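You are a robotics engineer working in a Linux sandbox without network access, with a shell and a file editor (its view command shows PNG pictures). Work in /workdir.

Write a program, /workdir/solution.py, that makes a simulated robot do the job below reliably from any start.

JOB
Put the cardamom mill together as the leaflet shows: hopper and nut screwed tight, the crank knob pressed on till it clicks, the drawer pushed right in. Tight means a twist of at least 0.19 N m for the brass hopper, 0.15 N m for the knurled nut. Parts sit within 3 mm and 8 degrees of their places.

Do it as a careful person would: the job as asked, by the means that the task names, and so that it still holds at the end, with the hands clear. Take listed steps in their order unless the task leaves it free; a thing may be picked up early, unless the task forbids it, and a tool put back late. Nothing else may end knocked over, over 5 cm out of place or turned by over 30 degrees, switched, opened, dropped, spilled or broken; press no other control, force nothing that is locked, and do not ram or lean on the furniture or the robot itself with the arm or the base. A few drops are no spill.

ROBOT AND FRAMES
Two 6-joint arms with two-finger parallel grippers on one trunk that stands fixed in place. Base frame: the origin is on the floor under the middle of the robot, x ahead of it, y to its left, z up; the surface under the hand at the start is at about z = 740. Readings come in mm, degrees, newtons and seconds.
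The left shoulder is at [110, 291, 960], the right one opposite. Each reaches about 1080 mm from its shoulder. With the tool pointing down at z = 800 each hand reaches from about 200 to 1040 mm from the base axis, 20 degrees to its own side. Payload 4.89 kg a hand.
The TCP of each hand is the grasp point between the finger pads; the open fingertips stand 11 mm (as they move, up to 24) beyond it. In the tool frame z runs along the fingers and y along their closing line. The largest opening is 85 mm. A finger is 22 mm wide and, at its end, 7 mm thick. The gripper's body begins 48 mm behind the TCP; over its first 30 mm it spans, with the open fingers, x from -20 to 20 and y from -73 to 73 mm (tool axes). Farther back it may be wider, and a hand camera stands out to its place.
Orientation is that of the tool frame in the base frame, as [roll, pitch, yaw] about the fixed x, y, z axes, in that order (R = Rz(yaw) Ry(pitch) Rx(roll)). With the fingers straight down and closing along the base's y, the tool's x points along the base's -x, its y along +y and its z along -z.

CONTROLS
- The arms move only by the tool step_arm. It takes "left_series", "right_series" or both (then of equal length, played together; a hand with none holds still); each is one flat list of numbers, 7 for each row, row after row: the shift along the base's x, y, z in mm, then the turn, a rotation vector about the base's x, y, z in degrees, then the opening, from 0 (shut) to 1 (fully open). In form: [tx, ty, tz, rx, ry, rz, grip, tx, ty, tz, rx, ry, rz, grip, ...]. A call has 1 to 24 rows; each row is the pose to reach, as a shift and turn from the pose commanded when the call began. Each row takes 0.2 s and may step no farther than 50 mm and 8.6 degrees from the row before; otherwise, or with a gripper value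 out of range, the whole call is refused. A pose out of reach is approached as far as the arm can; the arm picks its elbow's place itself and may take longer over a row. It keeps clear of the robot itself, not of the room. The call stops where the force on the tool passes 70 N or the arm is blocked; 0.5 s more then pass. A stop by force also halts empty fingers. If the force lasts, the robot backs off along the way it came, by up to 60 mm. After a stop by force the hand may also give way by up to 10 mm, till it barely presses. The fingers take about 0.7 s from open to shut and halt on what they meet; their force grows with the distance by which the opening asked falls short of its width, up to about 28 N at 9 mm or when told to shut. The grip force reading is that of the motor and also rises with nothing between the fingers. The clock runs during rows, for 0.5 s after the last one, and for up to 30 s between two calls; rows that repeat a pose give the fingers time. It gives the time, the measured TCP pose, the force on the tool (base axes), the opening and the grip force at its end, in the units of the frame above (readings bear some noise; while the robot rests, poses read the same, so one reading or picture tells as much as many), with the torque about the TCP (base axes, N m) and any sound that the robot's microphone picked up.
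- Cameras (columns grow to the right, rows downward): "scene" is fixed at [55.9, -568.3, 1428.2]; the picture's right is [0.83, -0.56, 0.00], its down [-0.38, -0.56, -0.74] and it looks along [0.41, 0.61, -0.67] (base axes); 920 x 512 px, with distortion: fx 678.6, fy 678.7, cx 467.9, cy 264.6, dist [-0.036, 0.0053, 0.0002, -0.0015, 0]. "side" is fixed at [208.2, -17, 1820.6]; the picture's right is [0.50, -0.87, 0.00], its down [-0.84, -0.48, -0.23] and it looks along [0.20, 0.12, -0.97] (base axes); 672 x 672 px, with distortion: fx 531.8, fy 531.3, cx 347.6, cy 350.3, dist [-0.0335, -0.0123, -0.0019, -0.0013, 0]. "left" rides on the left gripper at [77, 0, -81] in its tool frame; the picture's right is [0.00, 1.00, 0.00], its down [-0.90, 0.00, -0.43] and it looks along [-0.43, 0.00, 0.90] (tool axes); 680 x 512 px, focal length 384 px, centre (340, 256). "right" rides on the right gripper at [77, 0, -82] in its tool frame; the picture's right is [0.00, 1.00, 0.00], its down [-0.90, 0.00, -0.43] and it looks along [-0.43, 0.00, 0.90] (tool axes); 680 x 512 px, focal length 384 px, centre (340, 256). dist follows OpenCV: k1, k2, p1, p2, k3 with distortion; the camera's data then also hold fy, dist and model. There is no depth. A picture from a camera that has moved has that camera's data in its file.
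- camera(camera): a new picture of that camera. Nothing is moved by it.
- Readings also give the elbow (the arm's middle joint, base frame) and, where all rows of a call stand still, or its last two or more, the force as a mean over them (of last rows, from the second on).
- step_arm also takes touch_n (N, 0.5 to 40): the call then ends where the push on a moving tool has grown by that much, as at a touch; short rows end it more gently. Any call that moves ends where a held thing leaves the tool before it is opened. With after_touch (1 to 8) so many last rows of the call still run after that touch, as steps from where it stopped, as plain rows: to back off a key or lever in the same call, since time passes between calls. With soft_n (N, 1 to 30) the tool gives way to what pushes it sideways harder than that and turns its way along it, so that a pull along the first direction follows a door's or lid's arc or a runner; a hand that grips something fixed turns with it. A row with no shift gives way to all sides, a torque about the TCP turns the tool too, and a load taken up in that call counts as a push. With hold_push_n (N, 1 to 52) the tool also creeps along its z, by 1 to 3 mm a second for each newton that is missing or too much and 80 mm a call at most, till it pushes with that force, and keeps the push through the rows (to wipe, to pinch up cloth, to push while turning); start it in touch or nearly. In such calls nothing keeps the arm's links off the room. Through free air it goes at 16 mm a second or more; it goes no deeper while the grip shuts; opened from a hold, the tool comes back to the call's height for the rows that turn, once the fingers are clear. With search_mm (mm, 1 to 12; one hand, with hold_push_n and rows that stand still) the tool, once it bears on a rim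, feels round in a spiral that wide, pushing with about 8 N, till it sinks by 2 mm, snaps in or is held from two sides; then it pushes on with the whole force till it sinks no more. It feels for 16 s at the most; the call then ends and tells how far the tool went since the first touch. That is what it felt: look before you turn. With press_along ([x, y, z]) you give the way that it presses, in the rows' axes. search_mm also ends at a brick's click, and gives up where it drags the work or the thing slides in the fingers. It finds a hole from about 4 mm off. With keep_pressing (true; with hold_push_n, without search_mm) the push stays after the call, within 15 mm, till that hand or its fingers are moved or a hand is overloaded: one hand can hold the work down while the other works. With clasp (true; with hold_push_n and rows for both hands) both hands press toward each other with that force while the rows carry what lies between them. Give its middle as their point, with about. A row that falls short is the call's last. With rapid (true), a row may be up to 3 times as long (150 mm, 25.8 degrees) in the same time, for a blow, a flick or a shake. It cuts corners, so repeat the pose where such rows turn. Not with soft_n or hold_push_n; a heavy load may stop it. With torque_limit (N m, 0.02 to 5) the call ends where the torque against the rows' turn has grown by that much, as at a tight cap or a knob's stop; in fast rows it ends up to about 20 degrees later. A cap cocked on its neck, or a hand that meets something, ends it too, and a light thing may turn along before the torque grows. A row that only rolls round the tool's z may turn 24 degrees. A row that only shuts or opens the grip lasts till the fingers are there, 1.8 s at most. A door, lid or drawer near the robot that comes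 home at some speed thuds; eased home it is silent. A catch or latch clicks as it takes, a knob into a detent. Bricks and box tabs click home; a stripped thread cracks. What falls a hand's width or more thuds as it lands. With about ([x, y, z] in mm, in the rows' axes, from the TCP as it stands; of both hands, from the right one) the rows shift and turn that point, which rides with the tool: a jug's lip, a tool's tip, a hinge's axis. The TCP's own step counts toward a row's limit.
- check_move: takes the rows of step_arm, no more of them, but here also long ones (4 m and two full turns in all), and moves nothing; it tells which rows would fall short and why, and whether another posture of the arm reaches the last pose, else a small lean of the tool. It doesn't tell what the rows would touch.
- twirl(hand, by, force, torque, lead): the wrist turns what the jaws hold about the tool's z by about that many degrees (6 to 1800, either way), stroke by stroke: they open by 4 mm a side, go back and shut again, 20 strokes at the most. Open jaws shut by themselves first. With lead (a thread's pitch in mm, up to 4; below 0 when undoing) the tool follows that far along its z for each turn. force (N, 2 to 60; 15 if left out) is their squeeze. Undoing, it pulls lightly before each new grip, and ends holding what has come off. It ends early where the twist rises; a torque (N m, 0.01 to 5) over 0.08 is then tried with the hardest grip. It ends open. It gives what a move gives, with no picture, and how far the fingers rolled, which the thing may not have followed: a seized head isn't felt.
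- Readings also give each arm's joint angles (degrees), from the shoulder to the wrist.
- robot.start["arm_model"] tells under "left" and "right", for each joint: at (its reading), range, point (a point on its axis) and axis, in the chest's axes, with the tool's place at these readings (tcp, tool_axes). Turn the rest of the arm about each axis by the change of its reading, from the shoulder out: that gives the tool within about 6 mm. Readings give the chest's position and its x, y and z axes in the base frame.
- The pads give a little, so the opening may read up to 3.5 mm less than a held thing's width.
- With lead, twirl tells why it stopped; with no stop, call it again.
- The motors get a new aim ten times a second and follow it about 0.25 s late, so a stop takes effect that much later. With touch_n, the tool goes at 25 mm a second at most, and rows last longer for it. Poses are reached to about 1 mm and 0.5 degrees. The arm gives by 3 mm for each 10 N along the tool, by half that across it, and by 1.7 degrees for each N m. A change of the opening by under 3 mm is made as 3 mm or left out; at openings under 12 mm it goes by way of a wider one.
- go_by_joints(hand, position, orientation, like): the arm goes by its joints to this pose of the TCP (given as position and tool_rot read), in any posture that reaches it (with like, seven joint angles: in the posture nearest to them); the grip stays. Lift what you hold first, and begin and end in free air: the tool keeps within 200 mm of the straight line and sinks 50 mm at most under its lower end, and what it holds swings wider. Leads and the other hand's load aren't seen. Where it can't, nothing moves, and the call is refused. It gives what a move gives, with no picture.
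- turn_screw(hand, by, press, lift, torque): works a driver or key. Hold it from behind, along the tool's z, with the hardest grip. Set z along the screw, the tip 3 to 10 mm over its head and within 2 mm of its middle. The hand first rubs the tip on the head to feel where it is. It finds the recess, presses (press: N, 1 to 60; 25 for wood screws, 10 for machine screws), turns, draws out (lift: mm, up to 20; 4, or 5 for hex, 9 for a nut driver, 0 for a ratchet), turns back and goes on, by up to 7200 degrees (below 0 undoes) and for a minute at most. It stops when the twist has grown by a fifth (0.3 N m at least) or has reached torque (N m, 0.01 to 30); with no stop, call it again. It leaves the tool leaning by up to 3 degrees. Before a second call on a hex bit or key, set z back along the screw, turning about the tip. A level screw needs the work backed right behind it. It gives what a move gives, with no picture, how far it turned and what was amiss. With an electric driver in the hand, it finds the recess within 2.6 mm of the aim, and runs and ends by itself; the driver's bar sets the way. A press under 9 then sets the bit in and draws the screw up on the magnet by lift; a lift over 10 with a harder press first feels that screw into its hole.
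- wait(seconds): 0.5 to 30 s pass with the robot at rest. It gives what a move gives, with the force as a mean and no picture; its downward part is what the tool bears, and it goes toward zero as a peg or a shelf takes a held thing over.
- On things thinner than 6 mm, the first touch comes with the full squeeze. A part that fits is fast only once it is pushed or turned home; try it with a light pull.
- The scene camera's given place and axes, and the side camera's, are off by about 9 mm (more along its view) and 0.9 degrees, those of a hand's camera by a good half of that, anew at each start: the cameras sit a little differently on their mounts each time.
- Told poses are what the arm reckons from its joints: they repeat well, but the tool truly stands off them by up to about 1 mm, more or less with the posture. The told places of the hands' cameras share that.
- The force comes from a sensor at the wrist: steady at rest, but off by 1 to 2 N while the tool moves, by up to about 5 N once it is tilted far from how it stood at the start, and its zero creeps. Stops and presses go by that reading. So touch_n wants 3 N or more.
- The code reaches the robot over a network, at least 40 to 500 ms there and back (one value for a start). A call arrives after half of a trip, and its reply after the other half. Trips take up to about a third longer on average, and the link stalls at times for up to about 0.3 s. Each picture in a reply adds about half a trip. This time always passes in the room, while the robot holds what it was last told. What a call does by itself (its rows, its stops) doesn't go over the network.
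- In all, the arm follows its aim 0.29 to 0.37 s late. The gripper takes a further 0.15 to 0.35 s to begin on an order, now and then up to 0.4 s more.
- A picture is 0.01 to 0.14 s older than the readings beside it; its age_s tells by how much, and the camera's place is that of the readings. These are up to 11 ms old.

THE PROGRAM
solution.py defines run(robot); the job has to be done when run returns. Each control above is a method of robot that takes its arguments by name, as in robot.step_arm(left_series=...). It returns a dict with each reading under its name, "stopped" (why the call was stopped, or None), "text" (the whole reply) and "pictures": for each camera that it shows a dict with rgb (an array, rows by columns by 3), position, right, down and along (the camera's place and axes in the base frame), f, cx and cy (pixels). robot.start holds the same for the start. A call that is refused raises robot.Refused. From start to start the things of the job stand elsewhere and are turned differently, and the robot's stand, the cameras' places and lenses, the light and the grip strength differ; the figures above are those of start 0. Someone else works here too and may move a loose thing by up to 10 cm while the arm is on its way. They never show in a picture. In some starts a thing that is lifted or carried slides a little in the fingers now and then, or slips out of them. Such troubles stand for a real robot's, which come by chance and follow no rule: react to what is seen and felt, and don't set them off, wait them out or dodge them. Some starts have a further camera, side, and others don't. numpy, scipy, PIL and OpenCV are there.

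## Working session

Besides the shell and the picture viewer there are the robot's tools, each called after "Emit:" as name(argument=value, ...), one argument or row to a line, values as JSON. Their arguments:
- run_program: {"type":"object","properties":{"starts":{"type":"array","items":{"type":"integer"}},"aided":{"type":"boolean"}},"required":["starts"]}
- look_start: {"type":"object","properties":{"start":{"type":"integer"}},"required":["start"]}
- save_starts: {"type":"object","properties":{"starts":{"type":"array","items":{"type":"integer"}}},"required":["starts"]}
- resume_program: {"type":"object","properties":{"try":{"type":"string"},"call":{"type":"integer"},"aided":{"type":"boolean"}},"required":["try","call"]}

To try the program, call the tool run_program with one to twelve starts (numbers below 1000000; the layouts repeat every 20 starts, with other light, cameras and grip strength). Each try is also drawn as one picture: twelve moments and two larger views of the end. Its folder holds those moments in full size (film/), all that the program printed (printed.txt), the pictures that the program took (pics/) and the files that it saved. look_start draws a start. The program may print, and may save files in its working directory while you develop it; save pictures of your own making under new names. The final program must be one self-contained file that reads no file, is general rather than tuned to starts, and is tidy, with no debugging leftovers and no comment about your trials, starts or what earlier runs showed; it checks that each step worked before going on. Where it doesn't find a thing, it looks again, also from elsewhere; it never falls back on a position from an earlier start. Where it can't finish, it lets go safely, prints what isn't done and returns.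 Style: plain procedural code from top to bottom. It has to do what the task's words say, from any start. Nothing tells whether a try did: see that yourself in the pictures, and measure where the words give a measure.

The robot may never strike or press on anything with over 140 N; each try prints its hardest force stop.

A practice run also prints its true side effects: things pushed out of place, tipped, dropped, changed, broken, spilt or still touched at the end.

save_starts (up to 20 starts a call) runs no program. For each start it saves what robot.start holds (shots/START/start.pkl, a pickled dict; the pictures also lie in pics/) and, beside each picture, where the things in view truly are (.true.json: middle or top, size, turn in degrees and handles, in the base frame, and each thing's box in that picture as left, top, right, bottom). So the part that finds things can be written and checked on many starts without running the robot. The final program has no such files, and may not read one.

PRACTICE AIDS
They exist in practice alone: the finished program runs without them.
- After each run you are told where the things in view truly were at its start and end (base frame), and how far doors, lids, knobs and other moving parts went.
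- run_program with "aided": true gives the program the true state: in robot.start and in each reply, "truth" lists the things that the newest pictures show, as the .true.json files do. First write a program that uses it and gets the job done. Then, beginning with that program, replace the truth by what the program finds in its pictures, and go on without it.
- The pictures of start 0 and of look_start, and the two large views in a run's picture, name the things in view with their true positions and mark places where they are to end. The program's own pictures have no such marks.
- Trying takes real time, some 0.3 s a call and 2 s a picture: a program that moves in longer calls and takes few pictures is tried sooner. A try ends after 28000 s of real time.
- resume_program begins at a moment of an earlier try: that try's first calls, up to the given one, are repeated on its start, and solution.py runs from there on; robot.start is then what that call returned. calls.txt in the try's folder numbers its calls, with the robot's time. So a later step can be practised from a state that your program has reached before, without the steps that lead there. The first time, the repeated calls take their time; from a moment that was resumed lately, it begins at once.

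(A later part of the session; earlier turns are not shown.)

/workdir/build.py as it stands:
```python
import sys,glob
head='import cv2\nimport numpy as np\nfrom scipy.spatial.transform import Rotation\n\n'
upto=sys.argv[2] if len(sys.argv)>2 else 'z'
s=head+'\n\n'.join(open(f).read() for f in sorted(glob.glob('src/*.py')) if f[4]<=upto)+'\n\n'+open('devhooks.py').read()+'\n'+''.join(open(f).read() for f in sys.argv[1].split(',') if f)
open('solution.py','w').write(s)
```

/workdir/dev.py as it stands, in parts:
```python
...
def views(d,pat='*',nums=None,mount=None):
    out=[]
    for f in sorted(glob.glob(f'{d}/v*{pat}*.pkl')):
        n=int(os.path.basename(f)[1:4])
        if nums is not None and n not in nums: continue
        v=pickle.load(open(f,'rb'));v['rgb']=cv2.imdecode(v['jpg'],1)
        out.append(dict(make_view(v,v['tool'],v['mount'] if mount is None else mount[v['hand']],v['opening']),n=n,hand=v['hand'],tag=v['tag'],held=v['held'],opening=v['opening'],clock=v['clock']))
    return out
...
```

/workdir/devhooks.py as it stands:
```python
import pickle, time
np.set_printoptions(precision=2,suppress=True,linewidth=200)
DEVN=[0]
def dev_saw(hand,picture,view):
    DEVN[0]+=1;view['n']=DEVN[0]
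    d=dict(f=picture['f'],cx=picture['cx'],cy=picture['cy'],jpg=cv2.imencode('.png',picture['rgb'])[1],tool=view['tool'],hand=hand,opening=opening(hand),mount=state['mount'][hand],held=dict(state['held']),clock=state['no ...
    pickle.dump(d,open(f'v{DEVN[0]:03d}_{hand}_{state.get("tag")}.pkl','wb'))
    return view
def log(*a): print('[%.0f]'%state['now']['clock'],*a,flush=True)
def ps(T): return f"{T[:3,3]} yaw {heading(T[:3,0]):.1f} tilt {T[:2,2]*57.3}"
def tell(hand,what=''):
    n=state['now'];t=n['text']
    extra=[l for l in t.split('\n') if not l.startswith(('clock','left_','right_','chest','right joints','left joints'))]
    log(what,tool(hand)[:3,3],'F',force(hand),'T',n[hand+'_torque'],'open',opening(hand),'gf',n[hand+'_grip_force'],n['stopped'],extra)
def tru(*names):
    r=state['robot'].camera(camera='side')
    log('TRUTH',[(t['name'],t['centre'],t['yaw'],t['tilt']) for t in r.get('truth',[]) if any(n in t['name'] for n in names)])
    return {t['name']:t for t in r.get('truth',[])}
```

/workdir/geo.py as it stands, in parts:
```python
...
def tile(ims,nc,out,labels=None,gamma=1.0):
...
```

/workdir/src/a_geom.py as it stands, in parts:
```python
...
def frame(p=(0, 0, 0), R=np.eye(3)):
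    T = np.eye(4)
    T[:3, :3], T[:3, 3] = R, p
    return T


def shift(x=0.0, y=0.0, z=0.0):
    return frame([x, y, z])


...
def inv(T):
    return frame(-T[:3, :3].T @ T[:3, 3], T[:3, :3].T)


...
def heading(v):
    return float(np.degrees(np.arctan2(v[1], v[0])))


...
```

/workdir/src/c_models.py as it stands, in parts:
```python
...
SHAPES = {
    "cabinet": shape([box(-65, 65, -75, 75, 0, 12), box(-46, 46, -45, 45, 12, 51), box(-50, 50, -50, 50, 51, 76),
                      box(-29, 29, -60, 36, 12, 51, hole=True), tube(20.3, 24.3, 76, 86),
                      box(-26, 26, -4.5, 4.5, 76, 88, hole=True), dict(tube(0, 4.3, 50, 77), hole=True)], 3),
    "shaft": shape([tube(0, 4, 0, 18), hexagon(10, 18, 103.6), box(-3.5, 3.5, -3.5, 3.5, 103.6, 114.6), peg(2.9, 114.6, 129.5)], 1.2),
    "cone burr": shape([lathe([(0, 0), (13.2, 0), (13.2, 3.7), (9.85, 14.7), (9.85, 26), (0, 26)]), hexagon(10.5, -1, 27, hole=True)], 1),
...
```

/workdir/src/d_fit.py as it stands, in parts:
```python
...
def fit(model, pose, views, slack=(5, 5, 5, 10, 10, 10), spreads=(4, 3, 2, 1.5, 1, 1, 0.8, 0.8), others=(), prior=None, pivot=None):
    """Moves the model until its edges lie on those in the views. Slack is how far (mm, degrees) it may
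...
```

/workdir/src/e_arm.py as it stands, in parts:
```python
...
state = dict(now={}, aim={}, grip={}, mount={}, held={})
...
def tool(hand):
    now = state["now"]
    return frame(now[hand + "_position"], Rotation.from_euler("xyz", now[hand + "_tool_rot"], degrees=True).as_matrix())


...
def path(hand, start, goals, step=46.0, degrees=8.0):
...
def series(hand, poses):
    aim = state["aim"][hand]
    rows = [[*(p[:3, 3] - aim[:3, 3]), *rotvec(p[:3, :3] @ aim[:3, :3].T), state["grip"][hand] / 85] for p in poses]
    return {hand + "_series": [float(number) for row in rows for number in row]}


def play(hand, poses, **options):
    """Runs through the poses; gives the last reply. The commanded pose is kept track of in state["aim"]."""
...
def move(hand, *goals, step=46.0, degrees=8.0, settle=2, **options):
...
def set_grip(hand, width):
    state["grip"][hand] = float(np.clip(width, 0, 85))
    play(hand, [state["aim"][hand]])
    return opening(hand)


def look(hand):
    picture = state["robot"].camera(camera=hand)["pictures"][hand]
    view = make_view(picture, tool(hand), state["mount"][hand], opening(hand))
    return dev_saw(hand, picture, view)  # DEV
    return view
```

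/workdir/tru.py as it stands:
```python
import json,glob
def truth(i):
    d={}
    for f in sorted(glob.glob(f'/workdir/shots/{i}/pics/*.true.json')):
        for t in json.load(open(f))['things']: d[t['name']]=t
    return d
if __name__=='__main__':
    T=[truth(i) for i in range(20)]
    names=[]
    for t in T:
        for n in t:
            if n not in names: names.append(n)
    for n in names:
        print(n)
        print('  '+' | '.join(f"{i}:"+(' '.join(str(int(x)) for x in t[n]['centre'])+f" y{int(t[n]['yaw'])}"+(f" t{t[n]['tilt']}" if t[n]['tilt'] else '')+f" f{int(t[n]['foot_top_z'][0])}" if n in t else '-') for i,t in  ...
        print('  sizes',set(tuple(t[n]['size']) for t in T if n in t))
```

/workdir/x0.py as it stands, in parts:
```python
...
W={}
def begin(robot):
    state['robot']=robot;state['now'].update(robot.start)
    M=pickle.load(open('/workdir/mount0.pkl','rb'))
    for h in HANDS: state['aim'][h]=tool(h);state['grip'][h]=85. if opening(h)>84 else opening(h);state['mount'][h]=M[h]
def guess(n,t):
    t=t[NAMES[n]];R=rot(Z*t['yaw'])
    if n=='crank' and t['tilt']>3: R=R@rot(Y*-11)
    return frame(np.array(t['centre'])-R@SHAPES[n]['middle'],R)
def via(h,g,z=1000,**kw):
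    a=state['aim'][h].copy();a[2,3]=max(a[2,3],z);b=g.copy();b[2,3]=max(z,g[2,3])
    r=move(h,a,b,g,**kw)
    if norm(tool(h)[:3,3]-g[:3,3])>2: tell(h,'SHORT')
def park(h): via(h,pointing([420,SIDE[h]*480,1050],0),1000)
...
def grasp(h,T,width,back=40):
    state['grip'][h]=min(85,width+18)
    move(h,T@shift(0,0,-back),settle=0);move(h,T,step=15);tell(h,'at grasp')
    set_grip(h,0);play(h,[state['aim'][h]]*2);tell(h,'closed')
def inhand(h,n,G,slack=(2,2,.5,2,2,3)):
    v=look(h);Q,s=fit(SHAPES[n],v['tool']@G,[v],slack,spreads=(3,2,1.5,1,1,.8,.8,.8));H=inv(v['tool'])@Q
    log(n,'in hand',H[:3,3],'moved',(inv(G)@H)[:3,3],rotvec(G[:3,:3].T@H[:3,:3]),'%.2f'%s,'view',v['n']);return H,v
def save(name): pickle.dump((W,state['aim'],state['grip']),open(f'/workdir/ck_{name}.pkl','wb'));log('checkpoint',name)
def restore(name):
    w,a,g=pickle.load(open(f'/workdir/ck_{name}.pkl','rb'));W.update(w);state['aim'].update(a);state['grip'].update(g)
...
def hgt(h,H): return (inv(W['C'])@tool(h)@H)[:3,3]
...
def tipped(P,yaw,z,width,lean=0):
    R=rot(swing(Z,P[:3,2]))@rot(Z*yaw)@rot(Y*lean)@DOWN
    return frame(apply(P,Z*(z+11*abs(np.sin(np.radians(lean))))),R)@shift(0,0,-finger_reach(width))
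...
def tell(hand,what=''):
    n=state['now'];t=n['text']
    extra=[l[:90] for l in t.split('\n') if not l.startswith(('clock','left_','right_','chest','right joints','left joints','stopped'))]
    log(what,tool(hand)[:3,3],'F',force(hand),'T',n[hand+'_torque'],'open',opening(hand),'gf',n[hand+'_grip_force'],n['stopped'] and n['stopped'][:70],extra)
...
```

```bash
cd /workdir && cut -c1-330 runs/021_start0/printed.txt; tail -3 runs/021_start0/calls.txt; cat > /tmp/a.py <<'EOF'
import sys;sys.path.insert(0,'/workdir')
from dev import *
V=views('runs/021_start0')
tile([v['rgb'] for v in V[1:]],3,'v/a.png',[str(v['n']) for v in V[1:]],0.8)
EOF
python3 /tmp/a.py
```

```text
[765] TRUTH [('mill cabinet', [482.0, 92.0, 783.0], -85.0, 0), ('mill drawer', [268.0, 311.0, 767.0], 116.0, 0), ('crank knob', [458.0, 161.0, 921.0], 87.0, 2)]
[771] SHORT [ 419.7 -480.1 1063.5] F [1.3 0.2 0.5] T [-0.03, 0.19, 0.01] open 0.0 gf 22.4 None []
[771] right 0 every row is in reach
[771] right 10 every row is in reach
[771] right 20 every row is in reach
[771] right 30 every row is in reach
[771] left 0 left hand would fall short: row 1 (row 1: the arm would meet the robot's body; short by 42.0 mm and 3.0 degrees; no clear posture reaches the last pose from here; it does with the tool turned by [-7.0, 13.0, 0.0] degrees about the base axes)
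[771] left 10 every row is in reach
[771] left 20 every row is in reach
[771] left 30 every row is in reach
[781] [259.81 307.21 749.74] yaw 116.1 tilt [-0.13  0.28] 0.7410780830434099
[785] at grasp [289.8 322.6 784.3] F [ 0.3 -0.3  1. ] T [0.08, 0.0, 0.0] open 75.7 gf 0.0 None []
[790] closed [289.9 322.6 784.5] F [ 0.1 -0.3  1. ] T [0.08, -0.03, 0.0] open 56.0 gf 27.6 None []
[792] lifted [290.1 322.6 813.7] F [ 0.2 -0.3 -0.4] T [0.06, 0.02, -0.03] open 56.0 gf 27.7 None []
[797] SHORT [ 321.9  181.1 1000.3] F [-1.   0.5 -0.5] T [-0.07, -0.13, 0.0] open 45.2 gf 0.2 stopped in row 20 (left hand): the held thing left the tool; the comma ['heard: thud']
[797] drawer in hand [15.82 -1.05 45.54] moved [-0.51 -0.27  0.12] [ 0.28 -0.32 -0.34] 0.13 view 3
[797] cab [483.02  91.44 739.23] yaw -85.5 tilt [0.07 0.1 ] 0.6563423267960982
[805] before [354.5  80.2 788.6] F [-1.7 -0.3 -1.1] T [0.04, -0.26, 0.02] open 0.0 gf 21.6 None []
[812] in [409.8  84.8 788.3] F [-2.1  0.  -0.7] T [0.0, -0.31, -0.03] open 0.0 gf 21.1 None []
[812] [ -0.09 -40.25  14.13]
[817] TRUTH [('mill cabinet', [482.0, 92.0, 783.0], -85.0, 0), ('mill drawer', [353.0, 157.0, 757.0], -33.0, 0)]
[830] pushed [413.2  85.2 788. ] F [-2.1  0.1 -1.3] T [-0.02, -0.31, -0.02] open 0.0 gf 20.1 None []
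[830] [  0.89 -60.03  26.92]
[830] TRUTH [('mill cabinet', [482.0, 92.0, 783.0], -85.0, 0), ('mill drawer', [353.0, 157.0, 757.0], -33.0, 0)]
[833] press [414.4  85.5 787.9] F [-2.1  0.1 -1.1] T [-0.02, -0.31, -0.02] open 0.0 gf 20.6 None []
[833] [  0.69 -58.81  26.82]
[834] press [415.8  85.9 788. ] F [-2.1 -0.2 -1. ] T [0.0, -0.3, 0.0] open 0.0 gf 19.8 None []
[834] [  0.4  -57.38  26.92]
[836] press [417.4  86.2 788.2] F [-2.2 -0.4 -1.1] T [0.04, -0.33, 0.0] open 0.0 gf 20.1 None []
[836] [  0.23 -55.76  27.12]
[838] press [418.7  86.7 787.8] F [-2.1 -0.3 -1.1] T [0.02, -0.32, -0.02] open 0.0 gf 20.2 None []
[838] [ -0.17 -54.43  26.73]
[840] press [420.7  86.3 787.8] F [-2.4  0.1 -1.3] T [-0.04, -0.38, -0.04] open 0.0 gf 20.1 None []
[840] [  0.39 -52.47  26.73]
[840] TRUTH [('mill cabinet', [482.0, 92.0, 783.0], -85.0, 0), ('mill drawer', [353.0, 157.0, 757.0], -33.0, 0)]
[854] every row is in reach
[854] checkpoint drawer
334 851.9 s step_arm
335 853.9 s step_arm
336 854.5 s check_move
```

View /workdir/v/a.png

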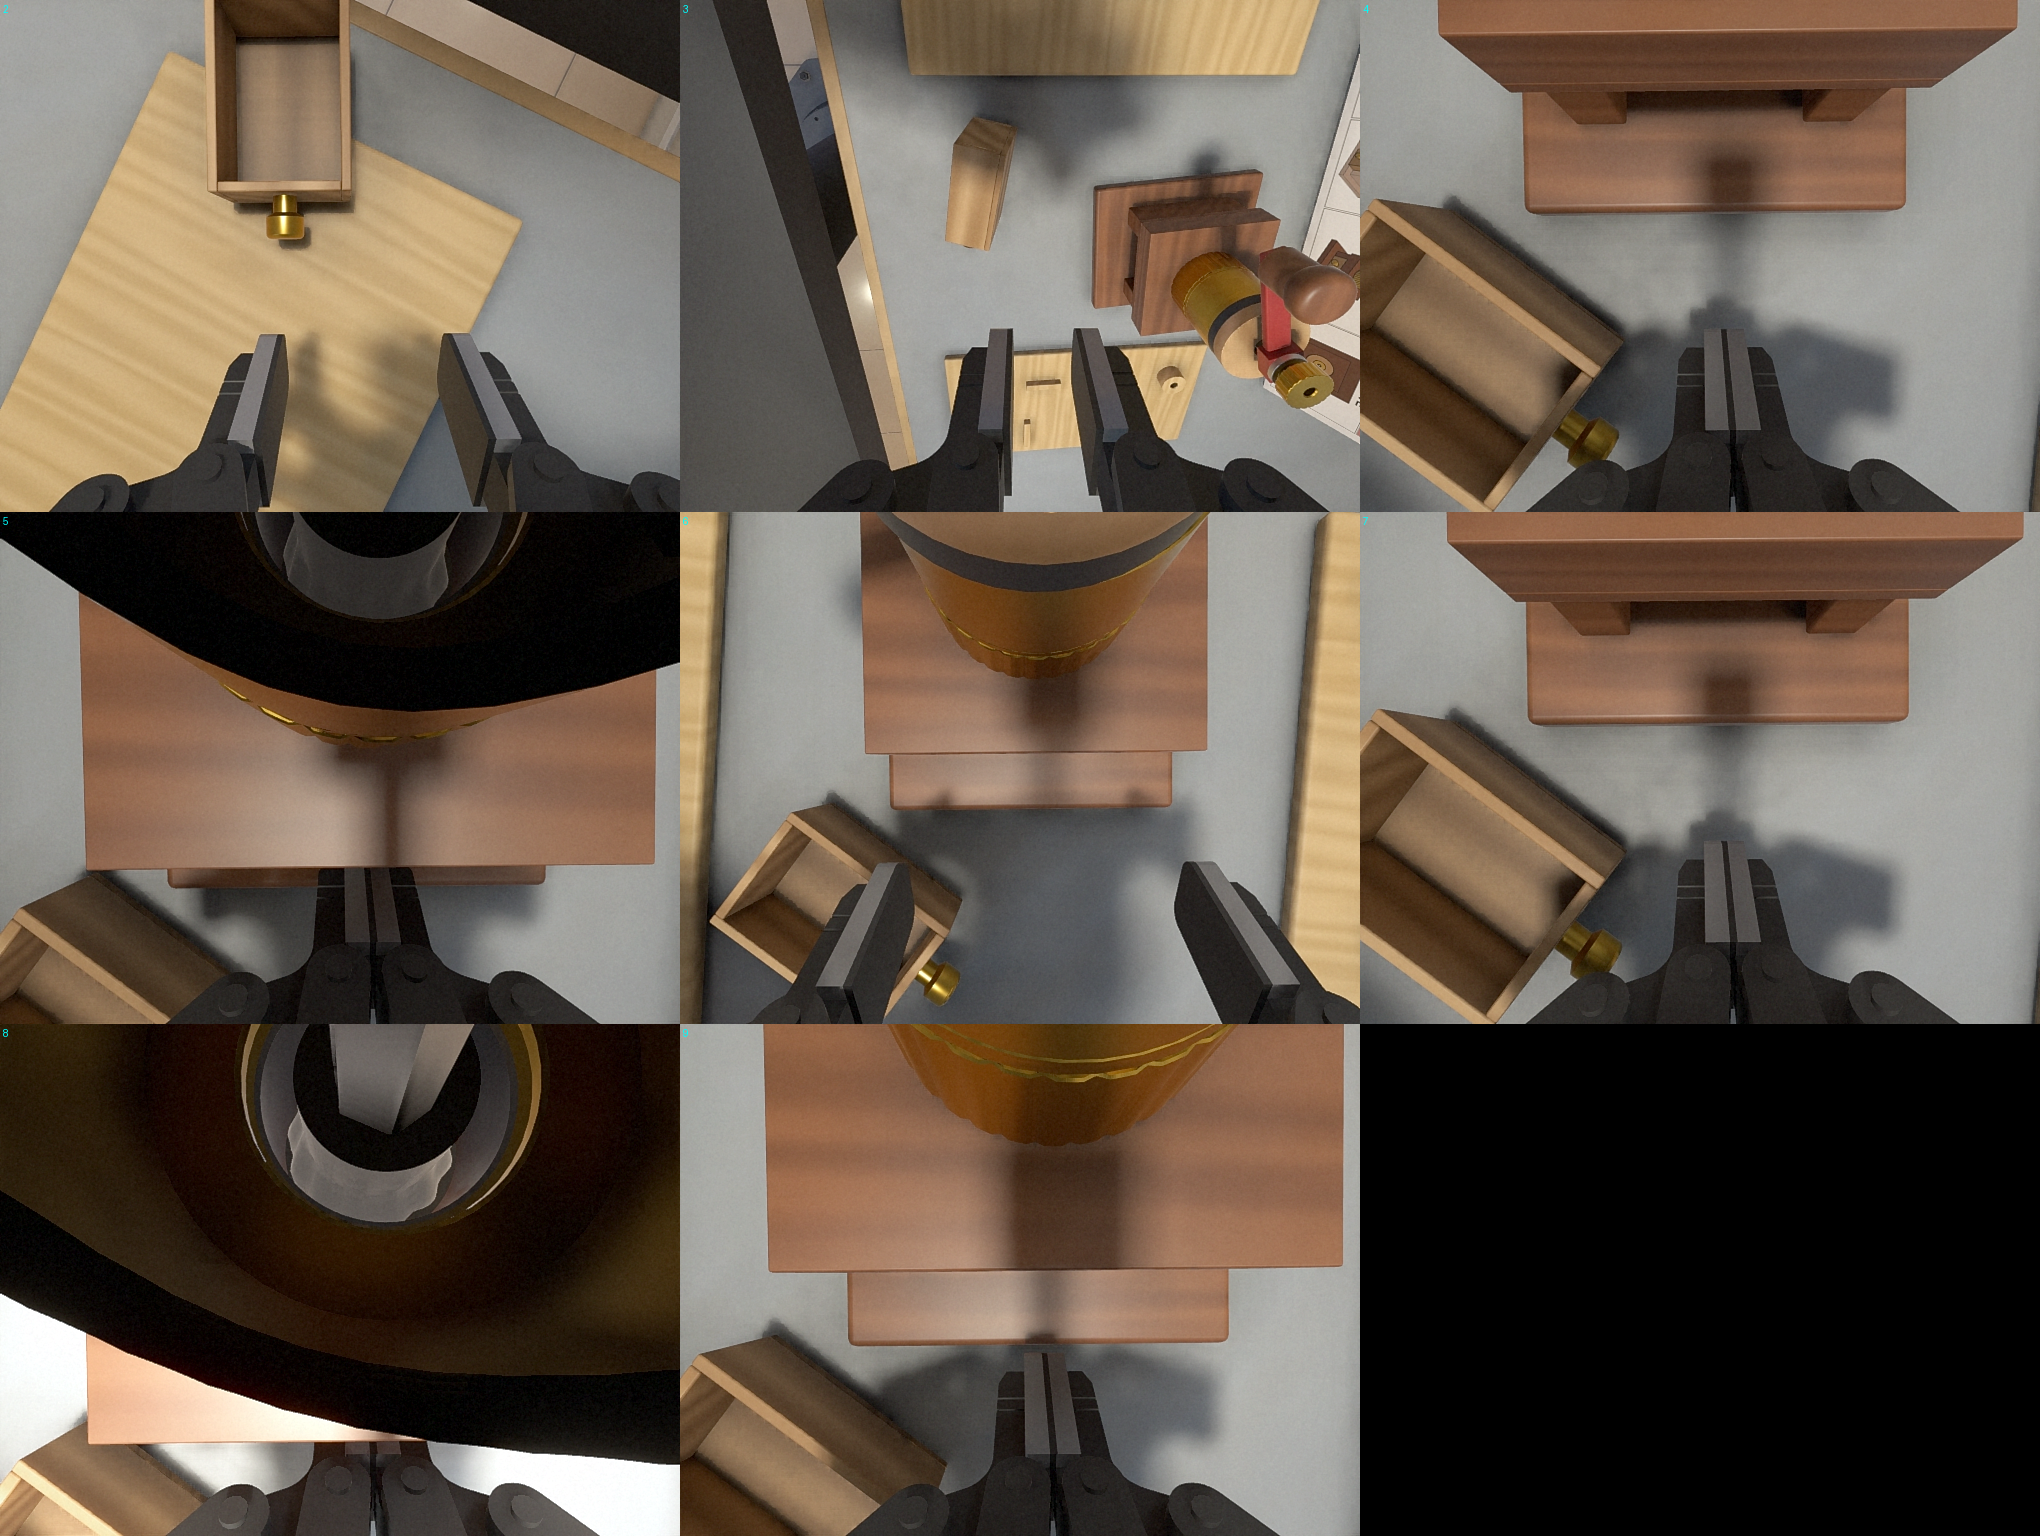

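```bash
cd /workdir
cat > x13.py <<'EOF'
def run(robot):
    begin(robot);restore('drawer');T=W['T'];C=W['C'];h='left'
    t=tru('drawer','cabinet','knob');T.update(t)
    n='drawer';P=guess(n,T);yaw=heading(P[:3,1]);V=[];set_grip(h,75)
    G=tipped(P@shift(0,-26),yaw,12,56,0)
    via(h,G@shift(0,0,-70),1000);V.append(look(h));move(h,G@shift(-40,30,-80));V.append(look(h))
    P,s=fit(SHAPES[n],P,V,(3,3,2,1,1,3));log(ps(P),s);yaw=heading(P[:3,1])
    G=tipped(P@shift(0,-26),yaw,12,56,0);grasp(h,G,57);H=inv(tool(h))@P
    move(h,shift(0,0,30)@G,step=10);tell(h,'lifted')
    via(h,C@shift(0,-115,45)@inv(H),820)
    H,v=inhand(h,n,H)
    C2,s=fit(SHAPES['cabinet'],C,[v],(2,2,.1,.1,.1,2),others=[(SHAPES[n],v['tool']@H),(SHAPES['hopper'],C@shift(0,0,76))]);log('cab',ps(C2),s);C=C2;W['C']=C
    move(h,C@shift(0,-96,14)@inv(H),step=10);tell(h,'before');look(h)
    move(h,C@shift(0,-48,14)@inv(H),step=3,touch_n=4);tell(h,'in');log(hgt(h,H));look(h)
    set_grip(h,75);move(h,state['aim'][h]@shift(0,0,-50));look(h);tru('drawer','cabinet');set_grip(h,0)
    yaw=heading(C[:3,1])
    move(h,tipped(C@shift(0,-125),yaw,22,0,-15),step=15);look(h)
    move(h,tipped(C@shift(0,-60),yaw,22,0,-15),step=3,touch_n=4);tell(h,'pushed');log(hgt(h,shift(0,0,24)));tru('drawer','cabinet')
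    for k in range(5):
        play(h,[frame(C[:3,1]*1.5)@state['aim'][h]]*3);tell(h,'press');log(hgt(h,shift(0,0,24)))
    look(h);tru('drawer','cabinet')
    move(h,frame(C[:3,1]*-30+Z*20)@state['aim'][h]);set_grip(h,70);look(h);park(h)
    save('drawer2')
    h='right';set_grip(h,75);G=tipped(C,180,100,57,-40);log(robot.check_move(**series(h,[G]))['text'])
EOF
python3 build.py x0.py,x13.py
```

```text
(no output)
```

Emit:
resume_program(
  try="021_start0",
  call=336,
  aided=true,
)

```text
start 0: the program ran to its end; ended at 918 s after 40 calls; force stops 1, the hardest at 70 N; side effects: none; picture: runs/022_start0/film.png
truly, at the start (base frame, mm): mill cabinet middle [482.0, 92.0, 783.0], turned -84.0 degrees; mill shaft middle [515.0, -83.0, 815.0], turned -90.0 degrees; cone burr middle [578.0, -221.0, 753.0], turned -50.0 degrees; ring burr middle [544.0, 286.0, 761.0], turned -132.0 degrees; bearing ring middle [438.0, 275.0, 757.0], turned -95.0 degrees; hopper lid middle [304.0, 429.0, 755.0], turned -54.0 degrees; crank arm middle [368.0, -220.0, 760.0], turned 47.0 degrees; thick washer middle [365.0, -83.0, 760.0], turned -90.0 degrees; mill drawer middle [268.0, 311.0, 767.0], turned 116.0 degrees; brass hopper middle [508.0, 477.0, 769.0], turned -60.0 degrees; knurled nut middle [429.0, -100.0, 757.0], turned 13.0 degrees; crank knob middle [440.0, -167.0, 767.0], turned 90.0 degrees; leaflet middle [721.0, 98.0, 873.0], turned -83.0 degrees; draining board middle [405.0, -125.0, 753.0], turned -90.0 degrees; bamboo board middle [405.0, 335.0, 745.0], turned -90.0 degrees
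truly, at the end (base frame, mm): mill cabinet middle [503.0, 91.0, 783.0], turned -86.0 degrees; bearing ring middle [502.0, 93.0, 875.0], turned -81.0 degrees; hopper lid middle [502.0, 93.0, 887.0], turned -50.0 degrees; crank arm middle [491.0, 126.0, 911.0], turned 108.0 degrees; mill drawer middle [372.0, 83.0, 757.0], turned -86.0 degrees; brass hopper middle [503.0, 91.0, 845.0], turned 9.0 degrees; knurled nut middle [501.0, 94.0, 923.0], turned 59.0 degrees; crank knob middle [480.0, 161.0, 921.0], turned 86.0 degrees; bamboo board middle [405.0, 335.0, 745.0], turned -90.0 degrees
[848] TRUTH [('mill cabinet', [486.0, 92.0, 783.0], -84.0, 0), ('mill drawer', [392.0, 82.0, 770.0], -87.0, 4), ('crank knob', [461.0, 161.0, 921.0], 88.0, 2)]
[856] SHORT [279.6  73.6 853.8] F [-0.6  0.1 -0.6] T [-0.02, -0.06, 0.0] open 75.1 gf 0.0 None []
[859] [402.09  82.61 753.68] yaw -87.0 tilt [-3.71 -0.16] 0.7492095593868284
[863] at grasp [374.9  81.1 783.8] F [-1.1 -0.1 -0.5] T [0.0, -0.14, 0.0] open 75.1 gf 0.2 None []
[868] closed [374.8  81.1 784. ] F [-0.6 -0.5  2.1] T [0.03, -0.06, 0.01] open 56.0 gf 27.7 None []
[870] lifted [373.1  81.2 811.3] F [-2.4  1.  -6. ] T [-0.14, 0.29, 0.09] open 56.0 gf 27.7 None []
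[872] drawer in hand [-25.87   0.48  32.13] moved [-0.35  0.44 -0.19] [-0.23  0.77  0.32] 0.26 view 3
[872] cab [483.39  91.39 739.22] yaw -85.7 tilt [0.07 0.11] 0.9090512689926591
[875] before [359.7  81.5 788.2] F [-9.3 -1.2  6.6] T [0.19, -0.13, 0.2] open 56.0 gf 27.7 None []
[877] in [363.1  81.9 786.7] F [-0.2  0.  -0.9] T [-0.01, 0.0, 0.0] open 56.0 gf 27.9 stopped in row 3 (left hand): the force on the tool changed by as much []
[877] [  0.41 -94.7   15.3 ]
[882] TRUTH [('mill cabinet', [501.0, 91.0, 783.0], -86.0, 0), ('mill drawer', [377.0, 83.0, 757.0], -86.0, 0)]
[896] pushed [416.6  86.4 787.9] F [-2.4 -0.6 -0.6] T [-0.03, -0.21, -0.02] open 0.0 gf 22.8 None []
[896] [  0.24 -60.92  25.38]
[896] TRUTH [('mill cabinet', [501.0, 91.0, 783.0], -86.0, 0), ('mill drawer', [391.0, 84.0, 788.0], -86.0, 42)]
[898] press [418.3  86.3 788.3] F [-4.1  0.6  0.7] T [0.0, -0.15, 0.02] open 0.0 gf 18.3 None []
[898] [  0.47 -59.28  25.77]
[900] press [418.4  86.4 788.3] F [-5.8 -0.5  2.2] T [-0.02, -0.06, 0.02] open 0.0 gf 17.8 None []
[900] [  0.38 -59.25  25.75]
[902] press [418.7  86.4 788.5] F [-8.9 -1.2  2.9] T [-0.02, 0.04, 0.0] open 0.0 gf 18.4 None []
[902] [  0.4  -59.03  25.93]
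[903] press [421.4  86.8 789. ] F [-1.5 -0.1 -0.8] T [0.05, -0.11, 0.01] open 0.0 gf 21.9 stopped in row 2 (left hand): the force on the tool passed its limit a ['stops so far: 1, the hardest at 70 N']
[903] [  0.21 -56.19  26.46]
[905] press [422.8  87.  789.5] F [-1.5 -0.5 -0.3] T [0.02, -0.18, 0.0] open 0.0 gf 22.4 None ['stops so far: 1, the hardest at 70 N']
[905] [  0.11 -54.78  26.96]
[905] TRUTH [('mill cabinet', [503.0, 91.0, 783.0], -86.0, 0), ('mill drawer', [395.0, 85.0, 790.0], -85.0, 47)]
[916] checkpoint drawer2
[917] every row is in reach
```

```bash
cd /workdir && cut -c1-330 runs/022_start0/printed.txt; tail -3 runs/022_start0/calls.txt; cat > /tmp/a.py <<'EOF'
import sys;sys.path.insert(0,'/workdir')
from dev import *
V=views('runs/022_start0')
tile([v['rgb'] for v in V[2:] if v['n']!=6],3,'v/a.png',[str(v['n']) for v in V[2:] if v['n']!=6],0.8)
EOF
python3 /tmp/a.py
```

```text
[848] TRUTH [('mill cabinet', [486.0, 92.0, 783.0], -84.0, 0), ('mill drawer', [392.0, 82.0, 770.0], -87.0, 4), ('crank knob', [461.0, 161.0, 921.0], 88.0, 2)]
[856] SHORT [279.6  73.6 853.8] F [-0.6  0.1 -0.6] T [-0.02, -0.06, 0.0] open 75.1 gf 0.0 None []
[859] [402.09  82.61 753.68] yaw -87.0 tilt [-3.71 -0.16] 0.7492095593868284
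[863] at grasp [374.9  81.1 783.8] F [-1.1 -0.1 -0.5] T [0.0, -0.14, 0.0] open 75.1 gf 0.2 None []
[868] closed [374.8  81.1 784. ] F [-0.6 -0.5  2.1] T [0.03, -0.06, 0.01] open 56.0 gf 27.7 None []
[870] lifted [373.1  81.2 811.3] F [-2.4  1.  -6. ] T [-0.14, 0.29, 0.09] open 56.0 gf 27.7 None []
[872] drawer in hand [-25.87   0.48  32.13] moved [-0.35  0.44 -0.19] [-0.23  0.77  0.32] 0.26 view 3
[872] cab [483.39  91.39 739.22] yaw -85.7 tilt [0.07 0.11] 0.9090512689926591
[875] before [359.7  81.5 788.2] F [-9.3 -1.2  6.6] T [0.19, -0.13, 0.2] open 56.0 gf 27.7 None []
[877] in [363.1  81.9 786.7] F [-0.2  0.  -0.9] T [-0.01, 0.0, 0.0] open 56.0 gf 27.9 stopped in row 3 (left hand): the force on the tool changed by as much []
[877] [  0.41 -94.7   15.3 ]
[882] TRUTH [('mill cabinet', [501.0, 91.0, 783.0], -86.0, 0), ('mill drawer', [377.0, 83.0, 757.0], -86.0, 0)]
[896] pushed [416.6  86.4 787.9] F [-2.4 -0.6 -0.6] T [-0.03, -0.21, -0.02] open 0.0 gf 22.8 None []
[896] [  0.24 -60.92  25.38]
[896] TRUTH [('mill cabinet', [501.0, 91.0, 783.0], -86.0, 0), ('mill drawer', [391.0, 84.0, 788.0], -86.0, 42)]
[898] press [418.3  86.3 788.3] F [-4.1  0.6  0.7] T [0.0, -0.15, 0.02] open 0.0 gf 18.3 None []
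[898] [  0.47 -59.28  25.77]
[900] press [418.4  86.4 788.3] F [-5.8 -0.5  2.2] T [-0.02, -0.06, 0.02] open 0.0 gf 17.8 None []
[900] [  0.38 -59.25  25.75]
[902] press [418.7  86.4 788.5] F [-8.9 -1.2  2.9] T [-0.02, 0.04, 0.0] open 0.0 gf 18.4 None []
[902] [  0.4  -59.03  25.93]
[903] press [421.4  86.8 789. ] F [-1.5 -0.1 -0.8] T [0.05, -0.11, 0.01] open 0.0 gf 21.9 stopped in row 2 (left hand): the force on the tool passed its limit a ['stops so far: 1, the hardest at 70 N']
[903] [  0.21 -56.19  26.46]
[905] press [422.8  87.  789.5] F [-1.5 -0.5 -0.3] T [0.02, -0.18, 0.0] open 0.0 gf 22.4 None ['stops so far: 1, the hardest at 70 N']
[905] [  0.11 -54.78  26.96]
[905] TRUTH [('mill cabinet', [503.0, 91.0, 783.0], -86.0, 0), ('mill drawer', [395.0, 85.0, 790.0], -85.0, 47)]
[916] checkpoint drawer2
[917] every row is in reach
374 915.6 s step_arm
375 917.0 s step_arm
376 917.5 s check_move
```

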